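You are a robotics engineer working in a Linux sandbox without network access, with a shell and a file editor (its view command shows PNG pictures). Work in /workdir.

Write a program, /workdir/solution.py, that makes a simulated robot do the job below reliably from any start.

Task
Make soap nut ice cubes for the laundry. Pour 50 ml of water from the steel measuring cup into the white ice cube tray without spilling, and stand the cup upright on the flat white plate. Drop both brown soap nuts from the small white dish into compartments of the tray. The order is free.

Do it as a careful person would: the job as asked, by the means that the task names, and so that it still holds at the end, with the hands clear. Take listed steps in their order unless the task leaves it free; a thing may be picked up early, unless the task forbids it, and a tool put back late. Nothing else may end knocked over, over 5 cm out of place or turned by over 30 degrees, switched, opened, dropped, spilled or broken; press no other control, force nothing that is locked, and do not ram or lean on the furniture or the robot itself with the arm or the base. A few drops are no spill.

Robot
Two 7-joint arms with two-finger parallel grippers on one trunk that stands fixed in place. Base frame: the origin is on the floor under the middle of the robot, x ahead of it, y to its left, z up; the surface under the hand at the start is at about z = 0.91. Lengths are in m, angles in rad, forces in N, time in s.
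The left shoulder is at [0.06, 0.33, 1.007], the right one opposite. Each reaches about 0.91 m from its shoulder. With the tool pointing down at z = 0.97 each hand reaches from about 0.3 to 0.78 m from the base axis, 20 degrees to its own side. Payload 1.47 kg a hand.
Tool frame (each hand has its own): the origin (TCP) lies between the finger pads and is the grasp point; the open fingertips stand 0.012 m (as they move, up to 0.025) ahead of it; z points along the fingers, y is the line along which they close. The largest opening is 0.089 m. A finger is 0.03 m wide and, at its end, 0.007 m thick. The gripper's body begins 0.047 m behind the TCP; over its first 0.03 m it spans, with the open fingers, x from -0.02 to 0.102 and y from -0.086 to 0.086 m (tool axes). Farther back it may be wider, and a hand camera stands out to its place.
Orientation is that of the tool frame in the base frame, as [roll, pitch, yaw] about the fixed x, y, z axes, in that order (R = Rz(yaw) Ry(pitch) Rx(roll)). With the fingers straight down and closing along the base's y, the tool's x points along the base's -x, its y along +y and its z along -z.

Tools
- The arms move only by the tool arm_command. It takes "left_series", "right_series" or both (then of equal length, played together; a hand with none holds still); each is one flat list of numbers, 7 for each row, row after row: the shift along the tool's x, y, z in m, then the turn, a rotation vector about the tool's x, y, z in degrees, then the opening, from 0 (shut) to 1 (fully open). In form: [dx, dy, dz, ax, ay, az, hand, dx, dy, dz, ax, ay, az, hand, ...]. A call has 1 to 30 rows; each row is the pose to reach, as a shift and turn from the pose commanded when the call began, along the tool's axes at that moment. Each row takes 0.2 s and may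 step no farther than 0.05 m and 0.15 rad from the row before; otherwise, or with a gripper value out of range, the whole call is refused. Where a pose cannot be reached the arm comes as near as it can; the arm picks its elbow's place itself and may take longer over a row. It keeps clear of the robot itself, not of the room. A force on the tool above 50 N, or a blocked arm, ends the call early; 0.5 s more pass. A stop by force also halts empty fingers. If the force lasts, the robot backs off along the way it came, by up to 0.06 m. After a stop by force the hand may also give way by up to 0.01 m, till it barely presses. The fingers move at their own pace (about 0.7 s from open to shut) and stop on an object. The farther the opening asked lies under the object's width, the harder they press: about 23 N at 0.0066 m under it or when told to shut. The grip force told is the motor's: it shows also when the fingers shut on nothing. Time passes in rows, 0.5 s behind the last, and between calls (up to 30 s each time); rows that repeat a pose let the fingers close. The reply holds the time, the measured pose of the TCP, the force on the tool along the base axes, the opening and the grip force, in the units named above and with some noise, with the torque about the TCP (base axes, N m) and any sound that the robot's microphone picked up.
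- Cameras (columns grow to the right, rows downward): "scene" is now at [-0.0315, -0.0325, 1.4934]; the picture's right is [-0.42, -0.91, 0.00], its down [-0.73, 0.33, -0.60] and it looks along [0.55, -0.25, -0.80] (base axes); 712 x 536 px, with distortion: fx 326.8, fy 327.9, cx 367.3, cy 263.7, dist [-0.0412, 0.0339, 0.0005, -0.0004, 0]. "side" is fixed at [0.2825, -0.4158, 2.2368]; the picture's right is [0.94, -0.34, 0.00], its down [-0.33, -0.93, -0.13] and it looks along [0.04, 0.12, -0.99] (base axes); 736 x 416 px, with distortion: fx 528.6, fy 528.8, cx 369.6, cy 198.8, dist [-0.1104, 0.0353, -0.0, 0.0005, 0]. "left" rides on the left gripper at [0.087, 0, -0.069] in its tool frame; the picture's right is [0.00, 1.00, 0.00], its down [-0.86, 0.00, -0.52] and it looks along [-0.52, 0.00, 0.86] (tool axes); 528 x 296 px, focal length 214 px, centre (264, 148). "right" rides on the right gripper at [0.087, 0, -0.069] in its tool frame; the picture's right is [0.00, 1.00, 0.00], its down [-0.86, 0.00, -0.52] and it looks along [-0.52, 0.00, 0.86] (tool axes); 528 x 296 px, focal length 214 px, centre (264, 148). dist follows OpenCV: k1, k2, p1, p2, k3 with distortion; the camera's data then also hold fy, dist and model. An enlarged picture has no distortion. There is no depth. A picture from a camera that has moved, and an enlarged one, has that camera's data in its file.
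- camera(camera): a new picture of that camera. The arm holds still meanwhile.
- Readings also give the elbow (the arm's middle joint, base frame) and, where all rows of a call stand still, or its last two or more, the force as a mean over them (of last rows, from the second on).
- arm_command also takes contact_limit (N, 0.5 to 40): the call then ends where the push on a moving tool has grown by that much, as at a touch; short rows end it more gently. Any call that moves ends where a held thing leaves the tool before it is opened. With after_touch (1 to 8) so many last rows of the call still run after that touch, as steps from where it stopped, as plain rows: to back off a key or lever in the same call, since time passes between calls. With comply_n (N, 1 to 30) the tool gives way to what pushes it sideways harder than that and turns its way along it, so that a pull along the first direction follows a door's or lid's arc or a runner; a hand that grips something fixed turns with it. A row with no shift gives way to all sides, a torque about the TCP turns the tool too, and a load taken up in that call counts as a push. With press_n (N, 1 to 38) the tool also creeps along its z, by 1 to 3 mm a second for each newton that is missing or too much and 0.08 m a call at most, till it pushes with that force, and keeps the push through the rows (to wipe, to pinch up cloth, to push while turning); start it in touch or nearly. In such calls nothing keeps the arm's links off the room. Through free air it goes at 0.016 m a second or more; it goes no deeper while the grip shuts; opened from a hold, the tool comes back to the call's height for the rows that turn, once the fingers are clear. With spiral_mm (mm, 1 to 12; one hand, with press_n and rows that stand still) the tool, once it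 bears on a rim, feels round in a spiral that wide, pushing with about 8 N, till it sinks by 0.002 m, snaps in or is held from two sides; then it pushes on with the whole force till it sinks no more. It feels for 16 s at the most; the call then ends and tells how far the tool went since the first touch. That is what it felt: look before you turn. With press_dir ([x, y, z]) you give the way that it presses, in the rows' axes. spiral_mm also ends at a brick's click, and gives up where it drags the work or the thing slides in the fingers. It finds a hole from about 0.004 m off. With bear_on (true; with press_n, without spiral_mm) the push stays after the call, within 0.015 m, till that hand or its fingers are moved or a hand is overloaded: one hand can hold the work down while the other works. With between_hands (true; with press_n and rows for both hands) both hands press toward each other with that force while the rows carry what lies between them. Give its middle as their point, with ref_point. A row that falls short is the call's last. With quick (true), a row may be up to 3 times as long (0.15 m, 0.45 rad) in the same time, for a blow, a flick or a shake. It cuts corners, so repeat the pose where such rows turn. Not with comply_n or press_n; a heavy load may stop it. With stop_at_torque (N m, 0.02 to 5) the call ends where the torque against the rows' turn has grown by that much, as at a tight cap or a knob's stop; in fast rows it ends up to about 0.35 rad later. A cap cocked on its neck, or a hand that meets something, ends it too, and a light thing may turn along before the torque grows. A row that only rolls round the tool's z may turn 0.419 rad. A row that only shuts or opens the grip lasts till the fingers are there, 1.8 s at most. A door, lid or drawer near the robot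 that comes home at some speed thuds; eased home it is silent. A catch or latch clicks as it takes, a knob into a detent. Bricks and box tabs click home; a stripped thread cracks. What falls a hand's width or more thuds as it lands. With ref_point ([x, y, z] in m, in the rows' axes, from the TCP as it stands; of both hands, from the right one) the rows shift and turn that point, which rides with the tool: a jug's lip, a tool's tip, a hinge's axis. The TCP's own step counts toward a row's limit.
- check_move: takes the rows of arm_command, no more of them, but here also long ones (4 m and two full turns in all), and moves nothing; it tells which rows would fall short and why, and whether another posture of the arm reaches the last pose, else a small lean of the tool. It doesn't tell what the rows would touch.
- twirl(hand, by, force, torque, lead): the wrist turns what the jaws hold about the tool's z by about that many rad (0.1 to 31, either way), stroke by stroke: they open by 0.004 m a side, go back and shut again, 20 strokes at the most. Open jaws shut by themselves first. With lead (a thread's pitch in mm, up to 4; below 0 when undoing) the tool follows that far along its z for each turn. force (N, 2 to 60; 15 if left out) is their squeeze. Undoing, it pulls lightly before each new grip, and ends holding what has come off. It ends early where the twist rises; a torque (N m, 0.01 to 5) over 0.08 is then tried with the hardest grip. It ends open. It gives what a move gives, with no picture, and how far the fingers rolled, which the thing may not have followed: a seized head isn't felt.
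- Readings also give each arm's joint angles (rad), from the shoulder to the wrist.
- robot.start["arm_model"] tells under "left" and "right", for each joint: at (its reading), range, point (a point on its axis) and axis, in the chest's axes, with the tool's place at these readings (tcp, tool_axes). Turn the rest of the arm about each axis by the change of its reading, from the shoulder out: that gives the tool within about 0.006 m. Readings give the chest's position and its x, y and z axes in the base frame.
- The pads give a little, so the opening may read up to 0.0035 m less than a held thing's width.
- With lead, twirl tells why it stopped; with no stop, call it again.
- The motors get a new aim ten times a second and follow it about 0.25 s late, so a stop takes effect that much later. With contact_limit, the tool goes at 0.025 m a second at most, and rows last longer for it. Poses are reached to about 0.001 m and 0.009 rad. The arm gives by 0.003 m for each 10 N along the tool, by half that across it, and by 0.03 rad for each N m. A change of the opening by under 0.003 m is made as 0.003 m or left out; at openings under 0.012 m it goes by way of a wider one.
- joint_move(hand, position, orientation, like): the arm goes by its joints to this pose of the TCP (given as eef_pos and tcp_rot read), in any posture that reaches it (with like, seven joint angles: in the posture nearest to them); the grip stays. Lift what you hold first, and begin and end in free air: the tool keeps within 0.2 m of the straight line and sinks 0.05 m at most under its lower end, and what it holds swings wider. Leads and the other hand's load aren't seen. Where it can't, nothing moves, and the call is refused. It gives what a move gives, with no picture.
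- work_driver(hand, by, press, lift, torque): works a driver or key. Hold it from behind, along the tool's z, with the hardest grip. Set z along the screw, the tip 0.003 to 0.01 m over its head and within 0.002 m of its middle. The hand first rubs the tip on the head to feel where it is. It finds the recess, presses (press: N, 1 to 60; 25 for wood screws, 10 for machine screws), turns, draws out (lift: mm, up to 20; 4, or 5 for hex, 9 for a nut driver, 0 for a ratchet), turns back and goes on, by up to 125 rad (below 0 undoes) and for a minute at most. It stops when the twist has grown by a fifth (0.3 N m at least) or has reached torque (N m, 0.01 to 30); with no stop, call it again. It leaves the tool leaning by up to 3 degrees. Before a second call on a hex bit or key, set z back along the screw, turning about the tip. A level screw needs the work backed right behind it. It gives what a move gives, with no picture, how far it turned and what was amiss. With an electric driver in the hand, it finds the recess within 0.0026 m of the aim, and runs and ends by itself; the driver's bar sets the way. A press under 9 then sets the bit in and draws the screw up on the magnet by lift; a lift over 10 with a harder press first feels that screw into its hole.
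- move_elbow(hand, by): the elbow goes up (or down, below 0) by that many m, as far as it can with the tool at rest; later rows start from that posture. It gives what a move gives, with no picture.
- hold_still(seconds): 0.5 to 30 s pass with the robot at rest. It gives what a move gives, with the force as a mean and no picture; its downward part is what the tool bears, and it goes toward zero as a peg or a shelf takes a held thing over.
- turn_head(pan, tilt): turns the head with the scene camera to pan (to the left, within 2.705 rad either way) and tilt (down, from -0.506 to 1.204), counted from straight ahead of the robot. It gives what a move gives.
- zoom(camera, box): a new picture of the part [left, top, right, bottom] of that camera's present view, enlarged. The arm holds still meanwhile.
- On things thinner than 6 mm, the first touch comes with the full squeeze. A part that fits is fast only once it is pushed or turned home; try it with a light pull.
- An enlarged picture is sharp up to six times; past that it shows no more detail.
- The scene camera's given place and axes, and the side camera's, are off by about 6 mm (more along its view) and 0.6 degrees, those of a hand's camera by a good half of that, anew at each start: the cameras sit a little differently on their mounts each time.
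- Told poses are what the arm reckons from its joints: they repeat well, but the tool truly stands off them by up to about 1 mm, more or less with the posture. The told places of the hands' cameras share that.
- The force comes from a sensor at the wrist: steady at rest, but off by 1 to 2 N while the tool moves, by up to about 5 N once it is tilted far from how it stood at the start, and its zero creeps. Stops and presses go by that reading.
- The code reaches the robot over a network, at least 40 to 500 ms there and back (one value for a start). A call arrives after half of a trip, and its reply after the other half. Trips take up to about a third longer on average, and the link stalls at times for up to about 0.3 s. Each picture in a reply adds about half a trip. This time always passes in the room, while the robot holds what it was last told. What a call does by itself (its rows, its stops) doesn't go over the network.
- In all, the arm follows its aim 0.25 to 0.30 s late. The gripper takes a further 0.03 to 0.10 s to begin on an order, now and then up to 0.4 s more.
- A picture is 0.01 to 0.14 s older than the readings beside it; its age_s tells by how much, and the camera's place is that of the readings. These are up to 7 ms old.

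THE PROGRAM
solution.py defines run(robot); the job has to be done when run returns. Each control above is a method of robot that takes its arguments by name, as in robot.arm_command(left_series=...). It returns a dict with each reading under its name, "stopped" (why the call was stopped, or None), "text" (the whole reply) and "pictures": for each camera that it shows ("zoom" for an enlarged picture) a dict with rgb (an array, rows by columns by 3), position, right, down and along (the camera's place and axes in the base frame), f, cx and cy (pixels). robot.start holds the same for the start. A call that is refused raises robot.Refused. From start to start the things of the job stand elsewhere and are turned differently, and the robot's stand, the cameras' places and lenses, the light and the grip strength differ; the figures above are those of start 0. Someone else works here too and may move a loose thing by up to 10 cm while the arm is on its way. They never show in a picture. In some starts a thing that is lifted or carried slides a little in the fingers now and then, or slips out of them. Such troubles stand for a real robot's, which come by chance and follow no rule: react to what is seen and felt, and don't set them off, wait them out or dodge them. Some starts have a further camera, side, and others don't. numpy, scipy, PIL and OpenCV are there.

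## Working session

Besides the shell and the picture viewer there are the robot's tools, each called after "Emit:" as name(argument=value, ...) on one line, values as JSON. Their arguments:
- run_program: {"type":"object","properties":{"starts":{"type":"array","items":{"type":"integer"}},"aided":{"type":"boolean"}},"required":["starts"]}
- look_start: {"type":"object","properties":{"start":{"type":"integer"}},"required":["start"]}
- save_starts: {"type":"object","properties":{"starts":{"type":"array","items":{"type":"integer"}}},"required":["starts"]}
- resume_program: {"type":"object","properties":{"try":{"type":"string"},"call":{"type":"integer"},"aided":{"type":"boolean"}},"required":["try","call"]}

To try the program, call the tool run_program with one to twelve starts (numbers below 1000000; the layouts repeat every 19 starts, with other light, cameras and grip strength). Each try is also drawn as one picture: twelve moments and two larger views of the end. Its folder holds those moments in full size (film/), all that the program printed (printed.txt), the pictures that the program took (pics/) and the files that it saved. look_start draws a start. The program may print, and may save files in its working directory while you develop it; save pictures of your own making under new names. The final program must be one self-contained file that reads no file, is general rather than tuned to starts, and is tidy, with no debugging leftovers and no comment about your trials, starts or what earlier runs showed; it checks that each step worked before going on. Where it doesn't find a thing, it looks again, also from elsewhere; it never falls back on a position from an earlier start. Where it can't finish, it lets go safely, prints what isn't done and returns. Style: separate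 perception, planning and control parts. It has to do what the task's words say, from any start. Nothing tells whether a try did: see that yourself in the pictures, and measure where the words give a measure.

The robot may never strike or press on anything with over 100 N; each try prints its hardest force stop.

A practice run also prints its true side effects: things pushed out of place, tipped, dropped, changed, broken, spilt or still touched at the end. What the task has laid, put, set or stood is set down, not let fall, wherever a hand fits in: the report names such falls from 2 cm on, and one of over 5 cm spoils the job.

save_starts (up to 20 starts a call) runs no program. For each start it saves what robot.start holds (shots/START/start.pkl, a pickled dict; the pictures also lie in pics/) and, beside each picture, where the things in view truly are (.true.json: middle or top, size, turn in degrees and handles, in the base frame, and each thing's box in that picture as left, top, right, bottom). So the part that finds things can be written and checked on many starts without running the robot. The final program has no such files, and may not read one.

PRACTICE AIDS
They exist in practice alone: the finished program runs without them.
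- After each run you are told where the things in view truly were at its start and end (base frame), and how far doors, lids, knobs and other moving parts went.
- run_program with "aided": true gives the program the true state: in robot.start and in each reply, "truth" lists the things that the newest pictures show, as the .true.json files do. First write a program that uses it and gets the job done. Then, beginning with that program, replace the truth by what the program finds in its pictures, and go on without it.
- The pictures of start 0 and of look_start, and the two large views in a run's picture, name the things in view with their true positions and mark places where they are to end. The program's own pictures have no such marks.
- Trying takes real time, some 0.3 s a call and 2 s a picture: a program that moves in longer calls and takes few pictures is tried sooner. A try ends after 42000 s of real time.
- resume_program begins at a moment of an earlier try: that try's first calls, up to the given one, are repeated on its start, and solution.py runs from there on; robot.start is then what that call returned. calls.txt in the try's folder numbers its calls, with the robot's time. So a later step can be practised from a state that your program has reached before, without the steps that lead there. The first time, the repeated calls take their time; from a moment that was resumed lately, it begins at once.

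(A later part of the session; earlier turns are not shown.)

View /workdir/v/ov0.png

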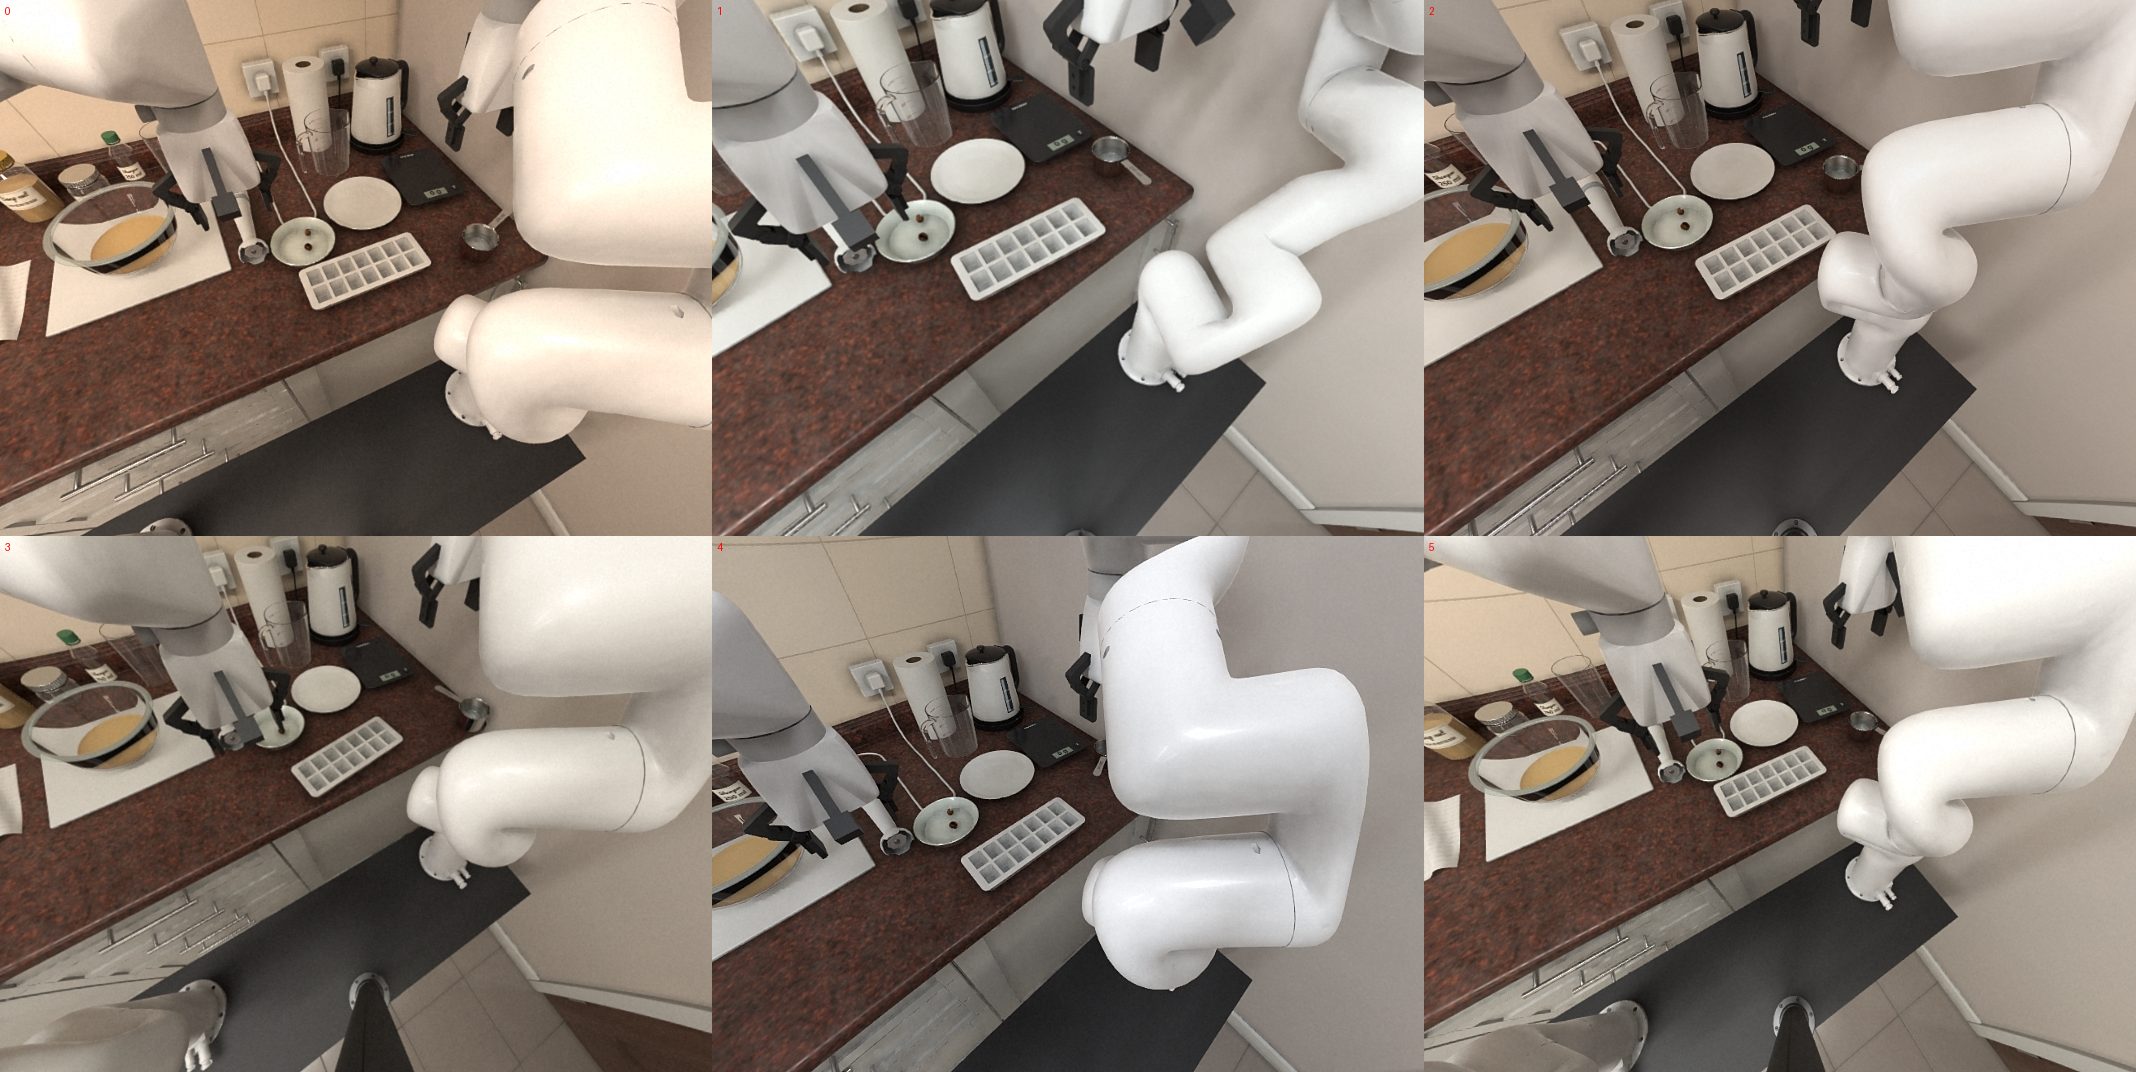

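View /workdir/v/ov1.png

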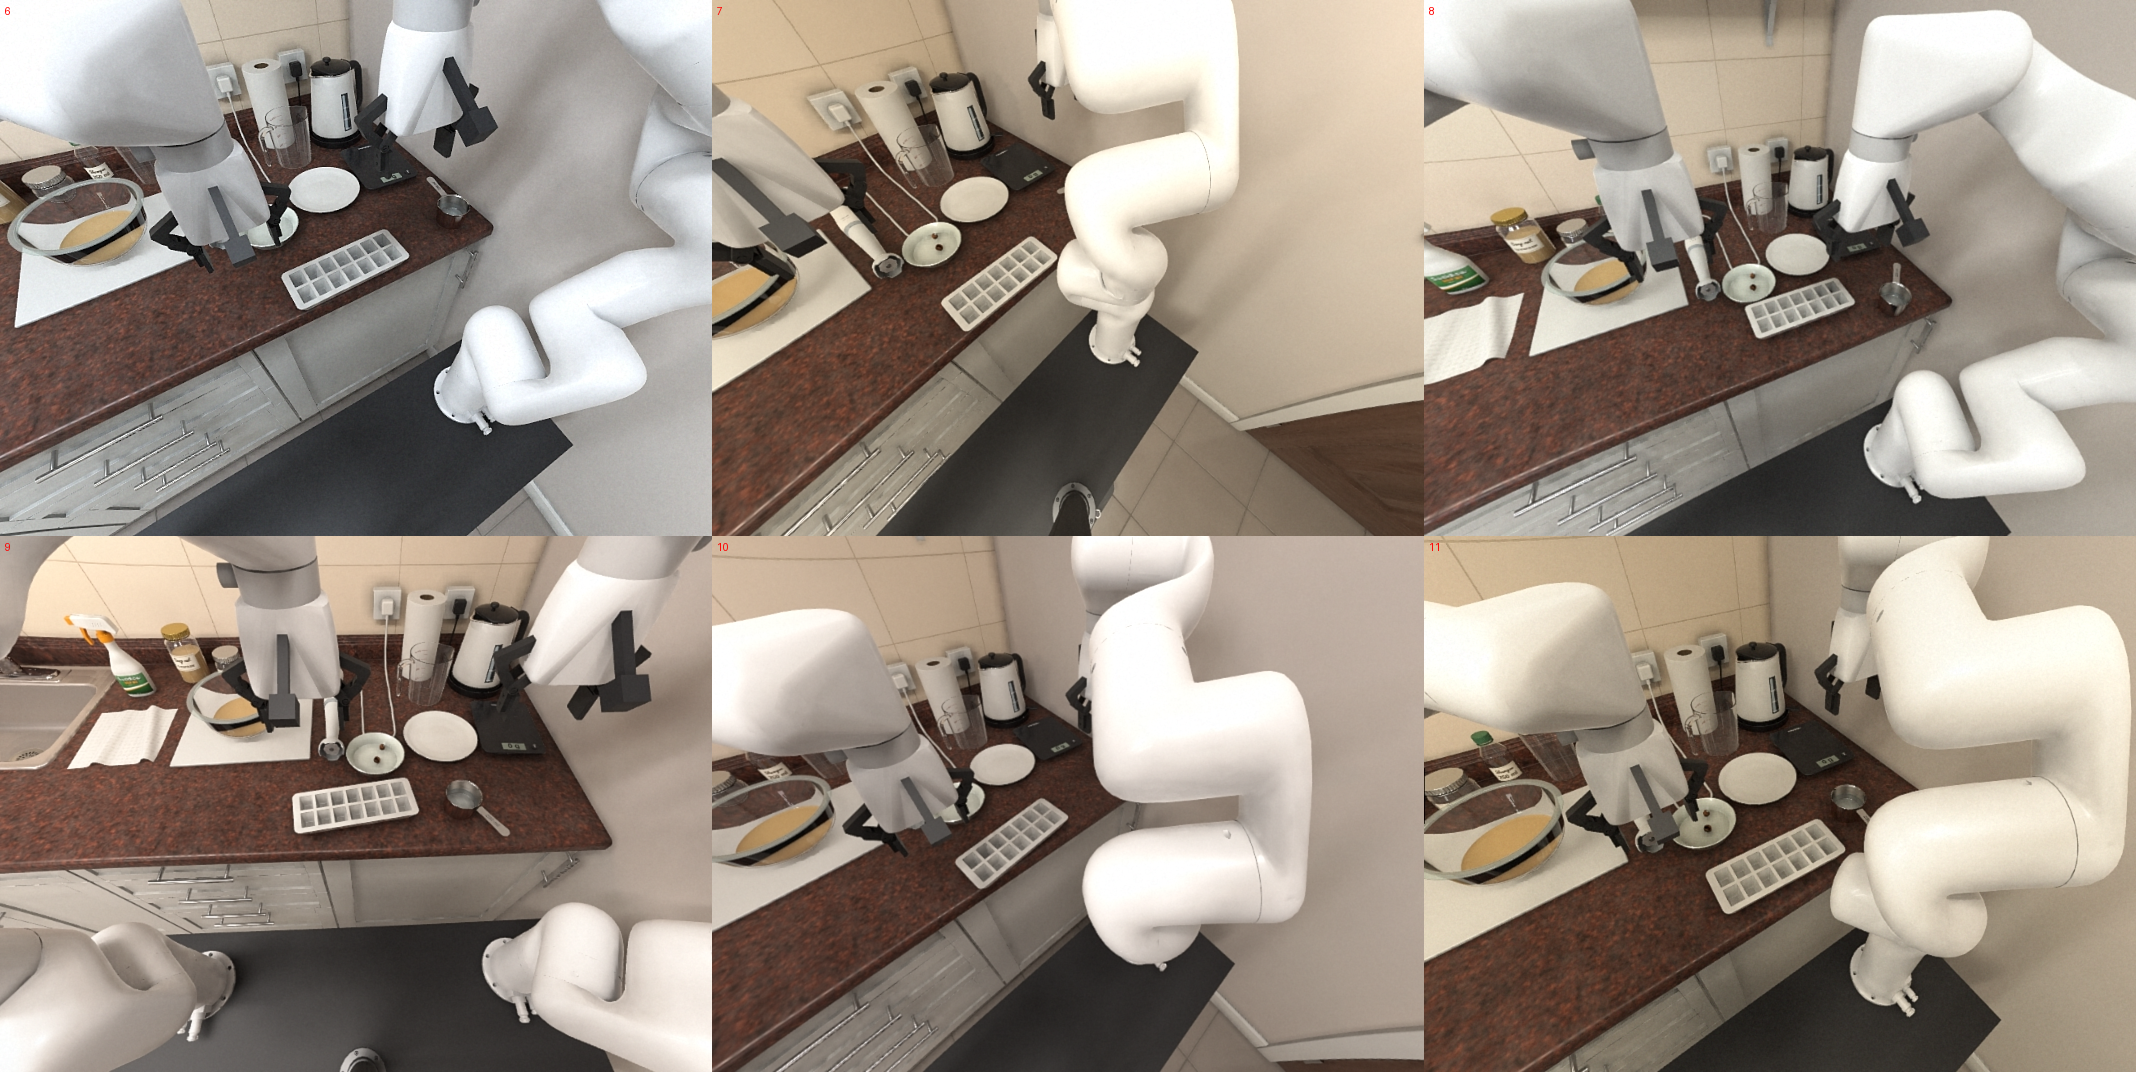

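```bash
cd /workdir; cat > lib0.py <<'E'
import numpy as np, json
from scipy.spatial.transform import Rotation as Rot
DOWN=np.diag([-1.,1,-1])
def Rz(a): return Rot.from_euler('z',a).as_matrix()
def rv(v): return Rot.from_rotvec(v).as_matrix()
class A:
    def __init__(s,robot,side):
        s.r=robot; s.side=side; s.up(robot.start); s.grip=min(1,s.w/0.089)
    def up(s,o):
        s.o=o; s.p=np.array(o[s.side+'_eef_pos']); s.R=Rot.from_euler('xyz',o[s.side+'_tcp_rot']).as_matrix(); s.w=o[s.side+'_width']; return o
    def go(s,p,R=None,grip=None,step=0.04,ang=0.12,**kw):
        p=np.array(p,float); R=s.R if R is None else R
        if grip is not None: s.grip=grip
        while True:
            d=s.R.T@(p-s.p); w=Rot.from_matrix(s.R.T@R).as_rotvec()
            n=int(max(1,np.ceil(np.linalg.norm(d)/step),np.ceil(np.linalg.norm(w)/ang)))
            rows=[]
            for i in range(1,min(n,30)+1):
                rows+=list(d*i/n)+list(np.degrees(w)*i/n)+[s.grip]
            o=s.up(s.r.arm_command(**{s.side+'_series':[float(x) for x in rows]},**kw))
            if o['stopped']: print('STOP',o['stopped'])
            if n<=30 or o['stopped']: return o
def find(o,name): return [t for t in o['truth'] if t['name']==name]
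E
cat lib0.py > solution.py; cat >> solution.py <<'E'
def run(robot):
    print(robot.start['truth'] if not isinstance(robot.start['truth'],list) else [t for t in robot.start['truth'] if 'cup' in t['name']])
    a=A(robot,'right')
    cup=find(robot.start,'measuring cup')[0]; tray=find(robot.start,'ice cube tray')[0]
    c=np.array(cup['centre']); y=np.radians(cup['yaw']); c=c-0.0435*np.array([np.cos(y),np.sin(y),0])
    o=a.go([c[0],c[1],1.02],DOWN)
    print(o['text']); print(o.keys(), o['pictures'].keys())
    o=robot.zoom(camera='right',box=[160,30,370,200]); print(o['text'])
    for t in (0.5,1,2,4,8,8,8):
        o=robot.hold_still(seconds=t); print(t,o['time'],o['right_wrist_force'],o['right_wrist_torque'])
    print(o['text'])
    # camera straight down above the cup
    R=DOWN@rv([0,np.radians(31),0])
    cam=np.array([0.087,0,-0.069])
    a.go(np.array([c[0],c[1],1.12])-R@cam,R)
    robot.zoom(camera='right',box=[190,74,338,222])
    t=np.array(tray['centre'])
    a.go(np.array([t[0],t[1],1.12])-R@cam,R)
    robot.zoom(camera='right',box=[164,74,364,222])
    a.go([t[0],t[1],1.2],DOWN)
    robot.camera(camera='scene')
    robot.zoom(camera='scene',box=[440,190,540,280])
E
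```

```text
(no output)
```

Emit:
run_program(starts=[0], aided=true)

```text
start 0: the program ran to its end; ended at 46 s after 16 calls; force stops 0; side effects: none; picture: runs/002_start0/film.png
truly, at the start (base frame, m): measuring cup middle [0.321, -0.5, 0.936], turned -70.0 degrees; ice cube tray middle [0.35, -0.2, 0.926], turned -90.0 degrees; side plate middle [0.555, -0.285, 0.92], turned -90.0 degrees; soap nut middle [0.474, -0.111, 0.923], turned -107.0 degrees; soap nut middle [0.517, -0.125, 0.924], turned 157.0 degrees; whipping disc middle [0.497, 0.007, 0.942], turned to -0.0 degrees (shut 0.0, open 360.0); soap nut dish middle [0.486, -0.104, 0.925], turned -89.0 degrees; blender foot middle [0.574, 0.007, 0.941], turned -90.0 degrees; kitchen scale tare button middle [0.5, -0.529, 0.929], slid to -0.0 (shut 0.0, open 0.002); glass bowl middle [0.635, 0.25, 0.97], turned -90.0 degrees; kitchen scale middle [0.59, -0.48, 0.919], turned -94.0 degrees; stick blender middle [0.766, 0.006, 0.938], turned -90.0 degrees; white board middle [0.635, 0.25, 0.914], turned -88.0 degrees; blender high speed button middle [0.785, 0.008, 0.964], slid to -0.0 (shut 0.0, open 0.003)
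truly, at the end (base frame, m): measuring cup middle [0.321, -0.5, 0.936], turned -70.0 degrees; ice cube tray middle [0.35, -0.2, 0.926], turned -90.0 degrees; side plate middle [0.555, -0.285, 0.92], turned -90.0 degrees; soap nut middle [0.474, -0.111, 0.923], turned -107.0 degrees; soap nut middle [0.517, -0.125, 0.924], turned 157.0 degrees; whipping disc middle [0.497, 0.007, 0.942], turned to -0.0 degrees (shut 0.0, open 360.0); soap nut dish middle [0.486, -0.104, 0.925], turned -89.0 degrees; blender foot middle [0.574, 0.007, 0.941], turned -90.0 degrees; glass bowl middle [0.635, 0.25, 0.97], turned -90.0 degrees; stick blender middle [0.766, 0.006, 0.938], turned -90.0 degrees; white board middle [0.635, 0.25, 0.914], turned -88.0 degrees; blender high speed button middle [0.785, 0.008, 0.964], slid to -0.0 (shut 0.0, open 0.003)
truly, parts that move: whipping disc turns from 0 (shut) to 360 (open) degrees: -0 at the start, -0 to -0 on the way, -0 at the end; kitchen scale tare button slides from 0 (shut) to 2 (open) mm: -0 at the start, -0 to -0 on the way, -0 at the end; blender high speed button slides from 0 (shut) to 3 (open) mm: -0 at the start, -0 to -0 on the way, -0 at the end; kettle switch turns from 0 (shut) to 14 (open) degrees: 0 at the start, 0 to 0 on the way, 0 at the end
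], 'handles': [[0.337, -0.545, 0.96]]}]
time: 1.9
left_eef_pos: [0.3918, -0.0013, 1.1535]
left_tcp_rot: [3.141, 0.002, -3.142]
left_wrist_force: [0.0, 0.2, -0.1]
left_wrist_torque: [-0.02, 0.0, 0.0]
left_width: 0.0889
left_grip_force: 0.1
left_joint angles: [0.714, 0.012, 0.073, 1.491, -0.002, 1.637, -2.356]
left_elbow: [0.0999, 0.2901, 1.2991]
right_eef_pos: [0.3055, -0.4586, 1.0202]
right_tcp_rot: [3.139, -0.002, 3.141]
right_wrist_force: [-0.2, 0.4, 0.4]
right_wrist_torque: [-0.06, -0.03, 0.0]
right_width: 0.0889
right_grip_force: 0.0
right_joint angles: [-0.96, -0.757, 0.351, 2.48, 0.243, 1.395, 2.398]
right_elbow: [-0.0201, -0.184, 1.2538]
right joints allow a turn about the tool's z of: [1.92, -6.283]
chest position: [0.0, 0.0001, 1.007]
chest axes: [[1.0, 0.0, 0.0], [0.0, 1.0, -0.0001], [0.0, 0.0001, 1.0]]
head pan, tilt: [-0.431, 0.927]
dict_keys(['stopped', 'text', 'time', 'left_eef_pos', 'left_tcp_rot', 'left_wrist_force', 'left_wrist_torque', 'left_width', 'left_grip_force', 'left_joint angles', 'left_elbow', 'right_eef_pos', 'right_tcp_rot', 'right_wrist_force', 'right_wrist_torque', 'right_width', 'right_grip_force', 'right_joint angles', 'right_elbow', "right joints allow a turn about the tool's z of", 'chest position', 'chest axes', 'head pan, tilt', 'truth', 'pictures']) dict_keys([])
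1.74 times; it has an f, cx and cy of its own
0.5 3.5 [-0.1, 0.2, 0.4] [-0.03, -0.03, 0.01]
1 5.2 [-0.1, 0.3, 0.4] [-0.05, -0.02, 0.0]
2 7.9 [-0.2, 0.3, 0.4] [-0.05, -0.04, 0.01]
4 12.6 [-0.2, 0.3, 0.3] [-0.04, -0.03, 0.01]
8 21.3 [-0.3, 0.3, 0.4] [-0.06, -0.04, 0.0]
8 30.0 [-0.3, 0.4, 0.4] [-0.06, -0.04, 0.01]
8 38.7 [-0.3, 0.5, 0.4] [-0.08, -0.04, 0.0]
time: 38.7
left_eef_pos: [0.3919, -0.0015, 1.1534]
left_tcp_rot: [3.141, 0.002, -3.142]
left_wrist_force: [0.2, 0.0, 0.0]
left_mean force: [0.15, 0.13, -0.08]
left_wrist_torque: [-0.01, 0.02, 0.0]
left_width: 0.0889
left_grip_force: 0.0
left_joint angles: [0.714, 0.012, 0.073, 1.489, -0.002, 1.637, -2.356]
left_elbow: [0.0999, 0.2901, 1.2991]
right_eef_pos: [0.3057, -0.4585, 1.0204]
right_tcp_rot: [3.141, 0.0, 3.141]
right_wrist_force: [-0.3, 0.5, 0.4]
right_mean force: [-0.27, 0.46, 0.36]
right_wrist_torque: [-0.08, -0.04, 0.0]
right_width: 0.0889
right_grip_force: 0.2
right_joint angles: [-0.96, -0.759, 0.351, 2.482, 0.243, 1.395, 2.398]
right_elbow: [-0.0202, -0.184, 1.2531]
chest position: [0.0001, -0.0, 1.007]
chest axes: [[1.0, 0.0, 0.0], [0.0, 1.0, 0.0], [0.0, 0.0, 1.0]]
head pan, tilt: [-0.431, 0.927]
```

```bash
cd /workdir/runs/002_start0; ls -R . | head -50; cat calls.txt; cat pics/*zoom*.json; head -c 900 printed.txt
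```

```text
.:
calls.txt
film
film.png
pics
printed.txt
solution.py

./film:
00_0s.png
01_5s.png
02_5s.png
03_13s.png
04_21s.png
05_30s.png
06_30s.png
07_39s.png
08_45s.png
09_45s.png
10_45s.png
11_46s.png

./pics:
000_left.json
000_left.png
000_right.json
000_right.png
000_scene.json
000_scene.png
000_side.json
000_side.png
002_zoom.json
002_zoom.png
016_zoom.json
016_zoom.png
018_zoom.json
018_zoom.png
021_scene.json
021_scene.png
022_zoom.json
022_zoom.png
1 1.9 s arm_command
2 2.1 s zoom
3 3.5 s hold_still
4 5.2 s hold_still
5 7.9 s hold_still
6 12.6 s hold_still
7 21.3 s hold_still
8 30.0 s hold_still
9 38.7 s hold_still
10 40.5 s arm_command
11 40.8 s zoom
12 43.1 s arm_command
13 43.2 s zoom
14 45.1 s arm_command
15 45.3 s camera
16 45.6 s zoom
{"position": [0.2186, -0.4592, 1.0902], "right": [0.0018, 1.0, 0.0016], "down": [0.8571, -0.0024, 0.5152], "along": [0.5152, 0.0004, -0.8571], "f": 372.1, "cx": 262.3, "cy": 205.5, "age_s": 0.033}{"position": [0.3069, -0.4603, 1.1211], "right": [0.003, 1.0, -0.0051], "down": [1.0, -0.0029, 0.0034], "along": [0.0034, -0.0051, -1.0], "f": 427.4, "cx": 264.0, "cy": 148.0, "age_s": 0.053}{"position": [0.3483, -0.1995, 1.1206], "right": [-0.0025, 1.0, 0.004], "down": [1.0, 0.0025, 0.001], "along": [0.001, 0.004, -1.0], "f": 427.4, "cx": 264.0, "cy": 148.0, "age_s": 0.034}{"position": [-0.0315, -0.0325, 1.4934], "right": [-0.4186, -0.9082, 0.0], "down": [-0.7259, 0.3345, -0.601], "along": [0.5458, -0.2515, -0.7993], "f": 1941.8, "cx": -379.6, "cy": 441.4, "age_s": 0.052}[{'name': 'measuring cup', 'centre': [0.321, -0.5, 0.936], 'size': [0.165, 0.078, 0.052], 'yaw': -70.0, 'tilt': 0, 'foot_top_z': [0.91, 0.962], 'handles': [[0.337, -0.545, 0.96]]}]
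time: 1.9
left_eef_pos: [0.3918, -0.0013, 1.1535]
left_tcp_rot: [3.141, 0.002, -3.142]
left_wrist_force: [0.0, 0.2, -0.1]
left_wrist_torque: [-0.02, 0.0, 0.0]
left_width: 0.0889
left_grip_force: 0.1
left_joint angles: [0.714, 0.012, 0.073, 1.491, -0.002, 1.637, -2.356]
left_elbow: [0.0999, 0.2901, 1.2991]
right_eef_pos: [0.3055, -0.4586, 1.0202]
right_tcp_rot: [3.139, -0.002, 3.141]
right_wrist_force: [-0.2, 0.4, 0.4]
right_wrist_torque: [-0.06, -0.03, 0.0]
right_width: 0.0889
right_grip_force: 0.0
right_joint angles: [-0.96, -0.757, 0.351, 2.48, 0.243, 1.395, 2.398]
right_elbow: [-0.0201, -0.184, 1.2538]
right joints allow a turn about the tool's z of: [1.92, -6.283]
chest position: [0.0, 0.0001, 1.007]
chest
```

```bash
cd /workdir; cat > mont.py <<'E'
import sys
from PIL import Image,ImageDraw
out=sys.argv[1]; cols=int(sys.argv[2]); sc=float(sys.argv[3]); fs=sys.argv[4:]
ims=[Image.open(f).convert('RGB') for f in fs]
ims=[i.resize((int(i.width*sc),int(i.height*sc)),Image.LANCZOS) for i in ims]
w=max(i.width for i in ims);h=max(i.height for i in ims)
W=Image.new('RGB',(w*cols,h*((len(ims)+cols-1)//cols)))
for k,(i,f) in enumerate(zip(ims,fs)):
    ImageDraw.Draw(i).text((3,3),'/'.join(f.split('/')[-3:]),fill=(0,255,0))
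    W.paste(i,(w*(k%cols),h*(k//cols)))
W.save(out)
E
python3 mont.py v/a.png 2 1.4 runs/002_start0/pics/*zoom.png; python3 -c "
from PIL import Image;import glob
for f in glob.glob('runs/002_start0/pics/*zoom.png'): print(f,Image.open(f).size)"
```

```text
runs/002_start0/pics/022_zoom.png (712, 539)
runs/002_start0/pics/018_zoom.png (528, 296)
runs/002_start0/pics/016_zoom.png (528, 296)
runs/002_start0/pics/002_zoom.png (528, 296)
```

View /workdir/v/a.png

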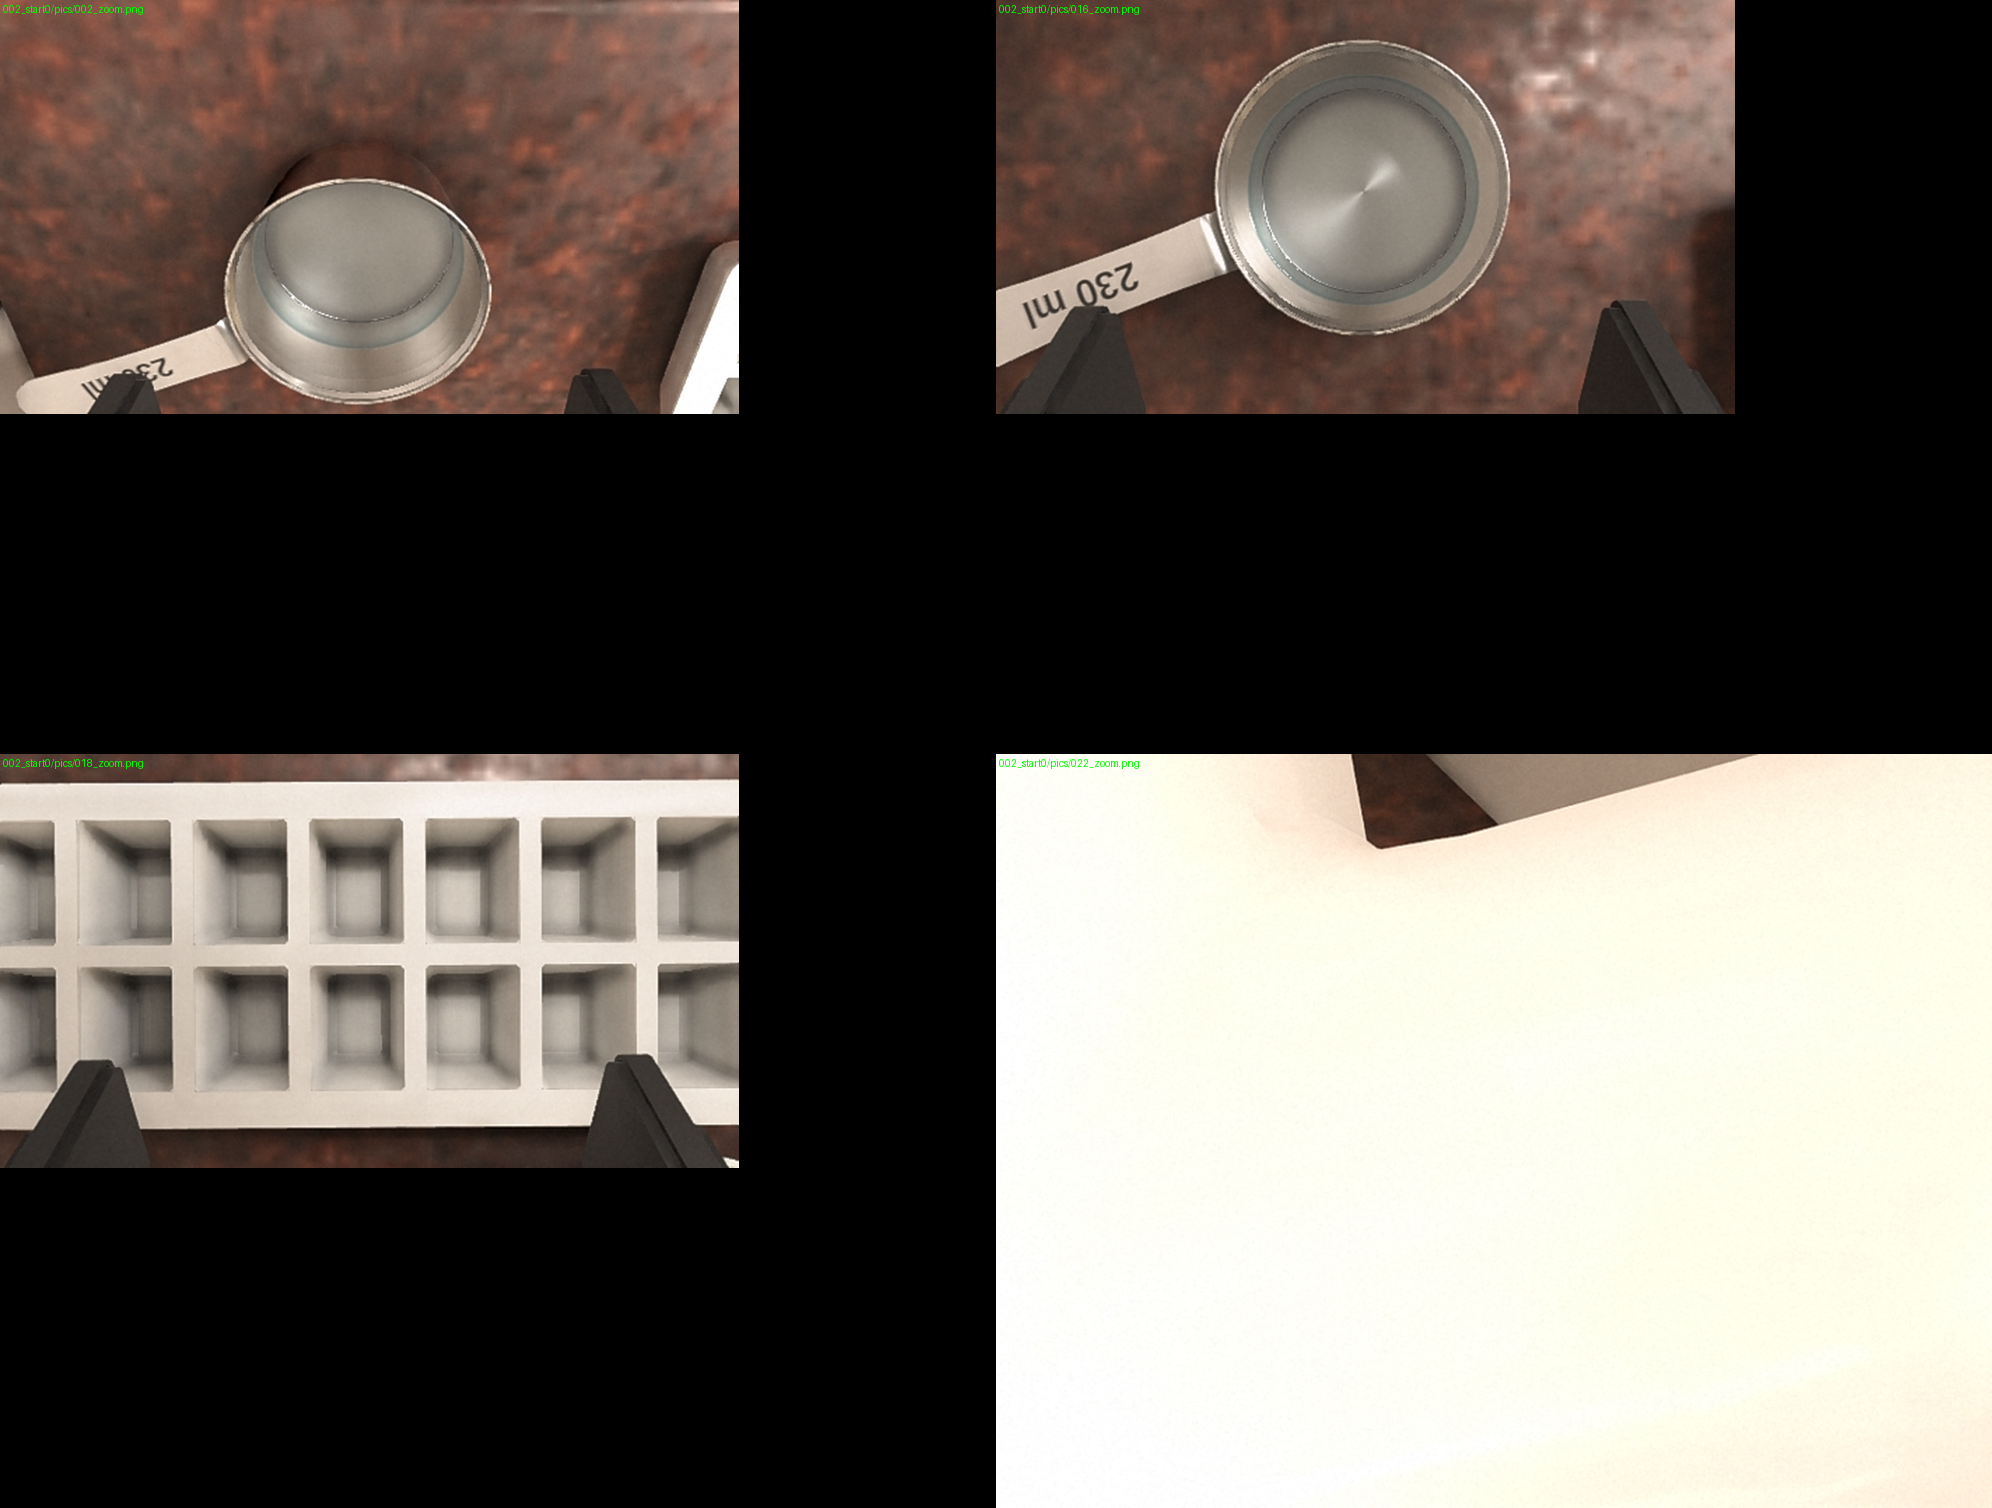

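```bash
cd /workdir; cat > vis.py <<'E'
import numpy as np, cv2, json, pickle
from PIL import Image
def load(f):
    d=json.load(open(f[:-4]+'.json')); d={k:(np.array(v) if isinstance(v,list) else v) for k,v in d.items()}
    d['rgb']=np.array(Image.open(f).convert('RGB')); return d
def proj(c,P):
    q=np.asarray(P)-c['position']; z=q@c['along']; x=q@c['right']/z; y=q@c['down']/z
    if 'dist' in c:
        k1,k2,p1,p2,k3=c['dist']; r=x*x+y*y; s=1+k1*r+k2*r*r+k3*r**3
        x,y=x*s+2*p1*x*y+p2*(r+2*x*x), y*s+p1*(r+2*y*y)+2*p2*x*y
    return np.stack([c['cx']+c['f']*x,c['cy']+c.get('fy',c['f'])*y],-1)
def ortho(c,z,x0,x1,y0,y1,res):
    X,Y=np.meshgrid(np.arange(x1,x0,-res),np.arange(y1,y0,-res),indexing='ij')
    uv=proj(c,np.stack([X,Y,X*0+z],-1)).astype(np.float32)
    return cv2.remap(c['rgb'],uv[...,0],uv[...,1],cv2.INTER_LINEAR)
def ray(c,u,v,z):
    d=c['along']+c['right']*(u-c['cx'])/c['f']+c['down']*(v-c['cy'])/c.get('fy',c['f'])
    return c['position']+d*(z-c['position'][2])/d[2]
E
python3 - <<'E'
from vis import *
ims=[]
for i in (0,3,7,10,14,17):
    s=pickle.load(open(f'shots/{i}/start.pkl','rb'))
    o=ortho(s['pictures']['right'],0.91,0.15,0.85,-0.8,0.0,0.00125).copy()
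    for y in np.arange(-0.7,0,0.1): cv2.line(o,(int(-y/0.00125),0),(int(-y/0.00125),560),(0,255,0),1); cv2.putText(o,f'{y:.1f}',(int(-y/0.00125),12),0,0.4,(0,255,0))
    for x in np.arange(0.2,0.85,0.1): cv2.line(o,(0,int((0.85-x)/0.00125)),(10,int((0.85-x)/0.00125)),(0,255,0),1); cv2.putText(o,f'{x:.1f}',(10,int((0.85-x)/0.00125)),0,0.4,(0,255,0))
    ims.append(o[:560,:640])
Image.fromarray(np.vstack([np.hstack(ims[:3]),np.hstack(ims[3:])])).save('v/a.png')
E
cat lib0.py > solution.py; cat >> solution.py <<'E'
def proj(c,P):
    q=np.asarray(P)-c['position']; z=q@c['along']
    return np.array([264+213.7*(q@c['right'])/z,148+213.7*(q@c['down'])/z])
def zoom_at(robot,a,P,rad):
    cam=a.p+a.R@np.array([0.087,0,-0.069])
    c=dict(position=cam,right=a.R@[0,1,0],down=a.R@[-0.857,0,-0.516],along=a.R@[-0.516,0,0.857])
    u,v=proj(c,P); h=213.7*rad/((P-cam)@c['along'])
    return robot.zoom(camera=a.side,box=[int(max(0,u-h)),int(max(0,v-h)),int(min(528,u+h)),int(min(296,v+h))])
def run(robot):
    a=A(robot,'right')
    cup=find(robot.start,'measuring cup')[0]
    c=np.array(cup['centre']); y=np.radians(cup['yaw']); c=c-0.0435*np.array([np.cos(y),np.sin(y),0]); c[2]=0.95
    print('cup',c)
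    R=Rz(-np.pi/2)@DOWN
    a.go([c[0],c[1]+0.06,1.15],R)
    a.go([c[0],c[1]+0.03,1.04],R)
    zoom_at(robot,a,c,0.045)
    robot.camera(camera='right')
    a.go([c[0],c[1]+0.08,1.05],R)
    zoom_at(robot,a,c,0.04)
E
```

```text
(no output)
```

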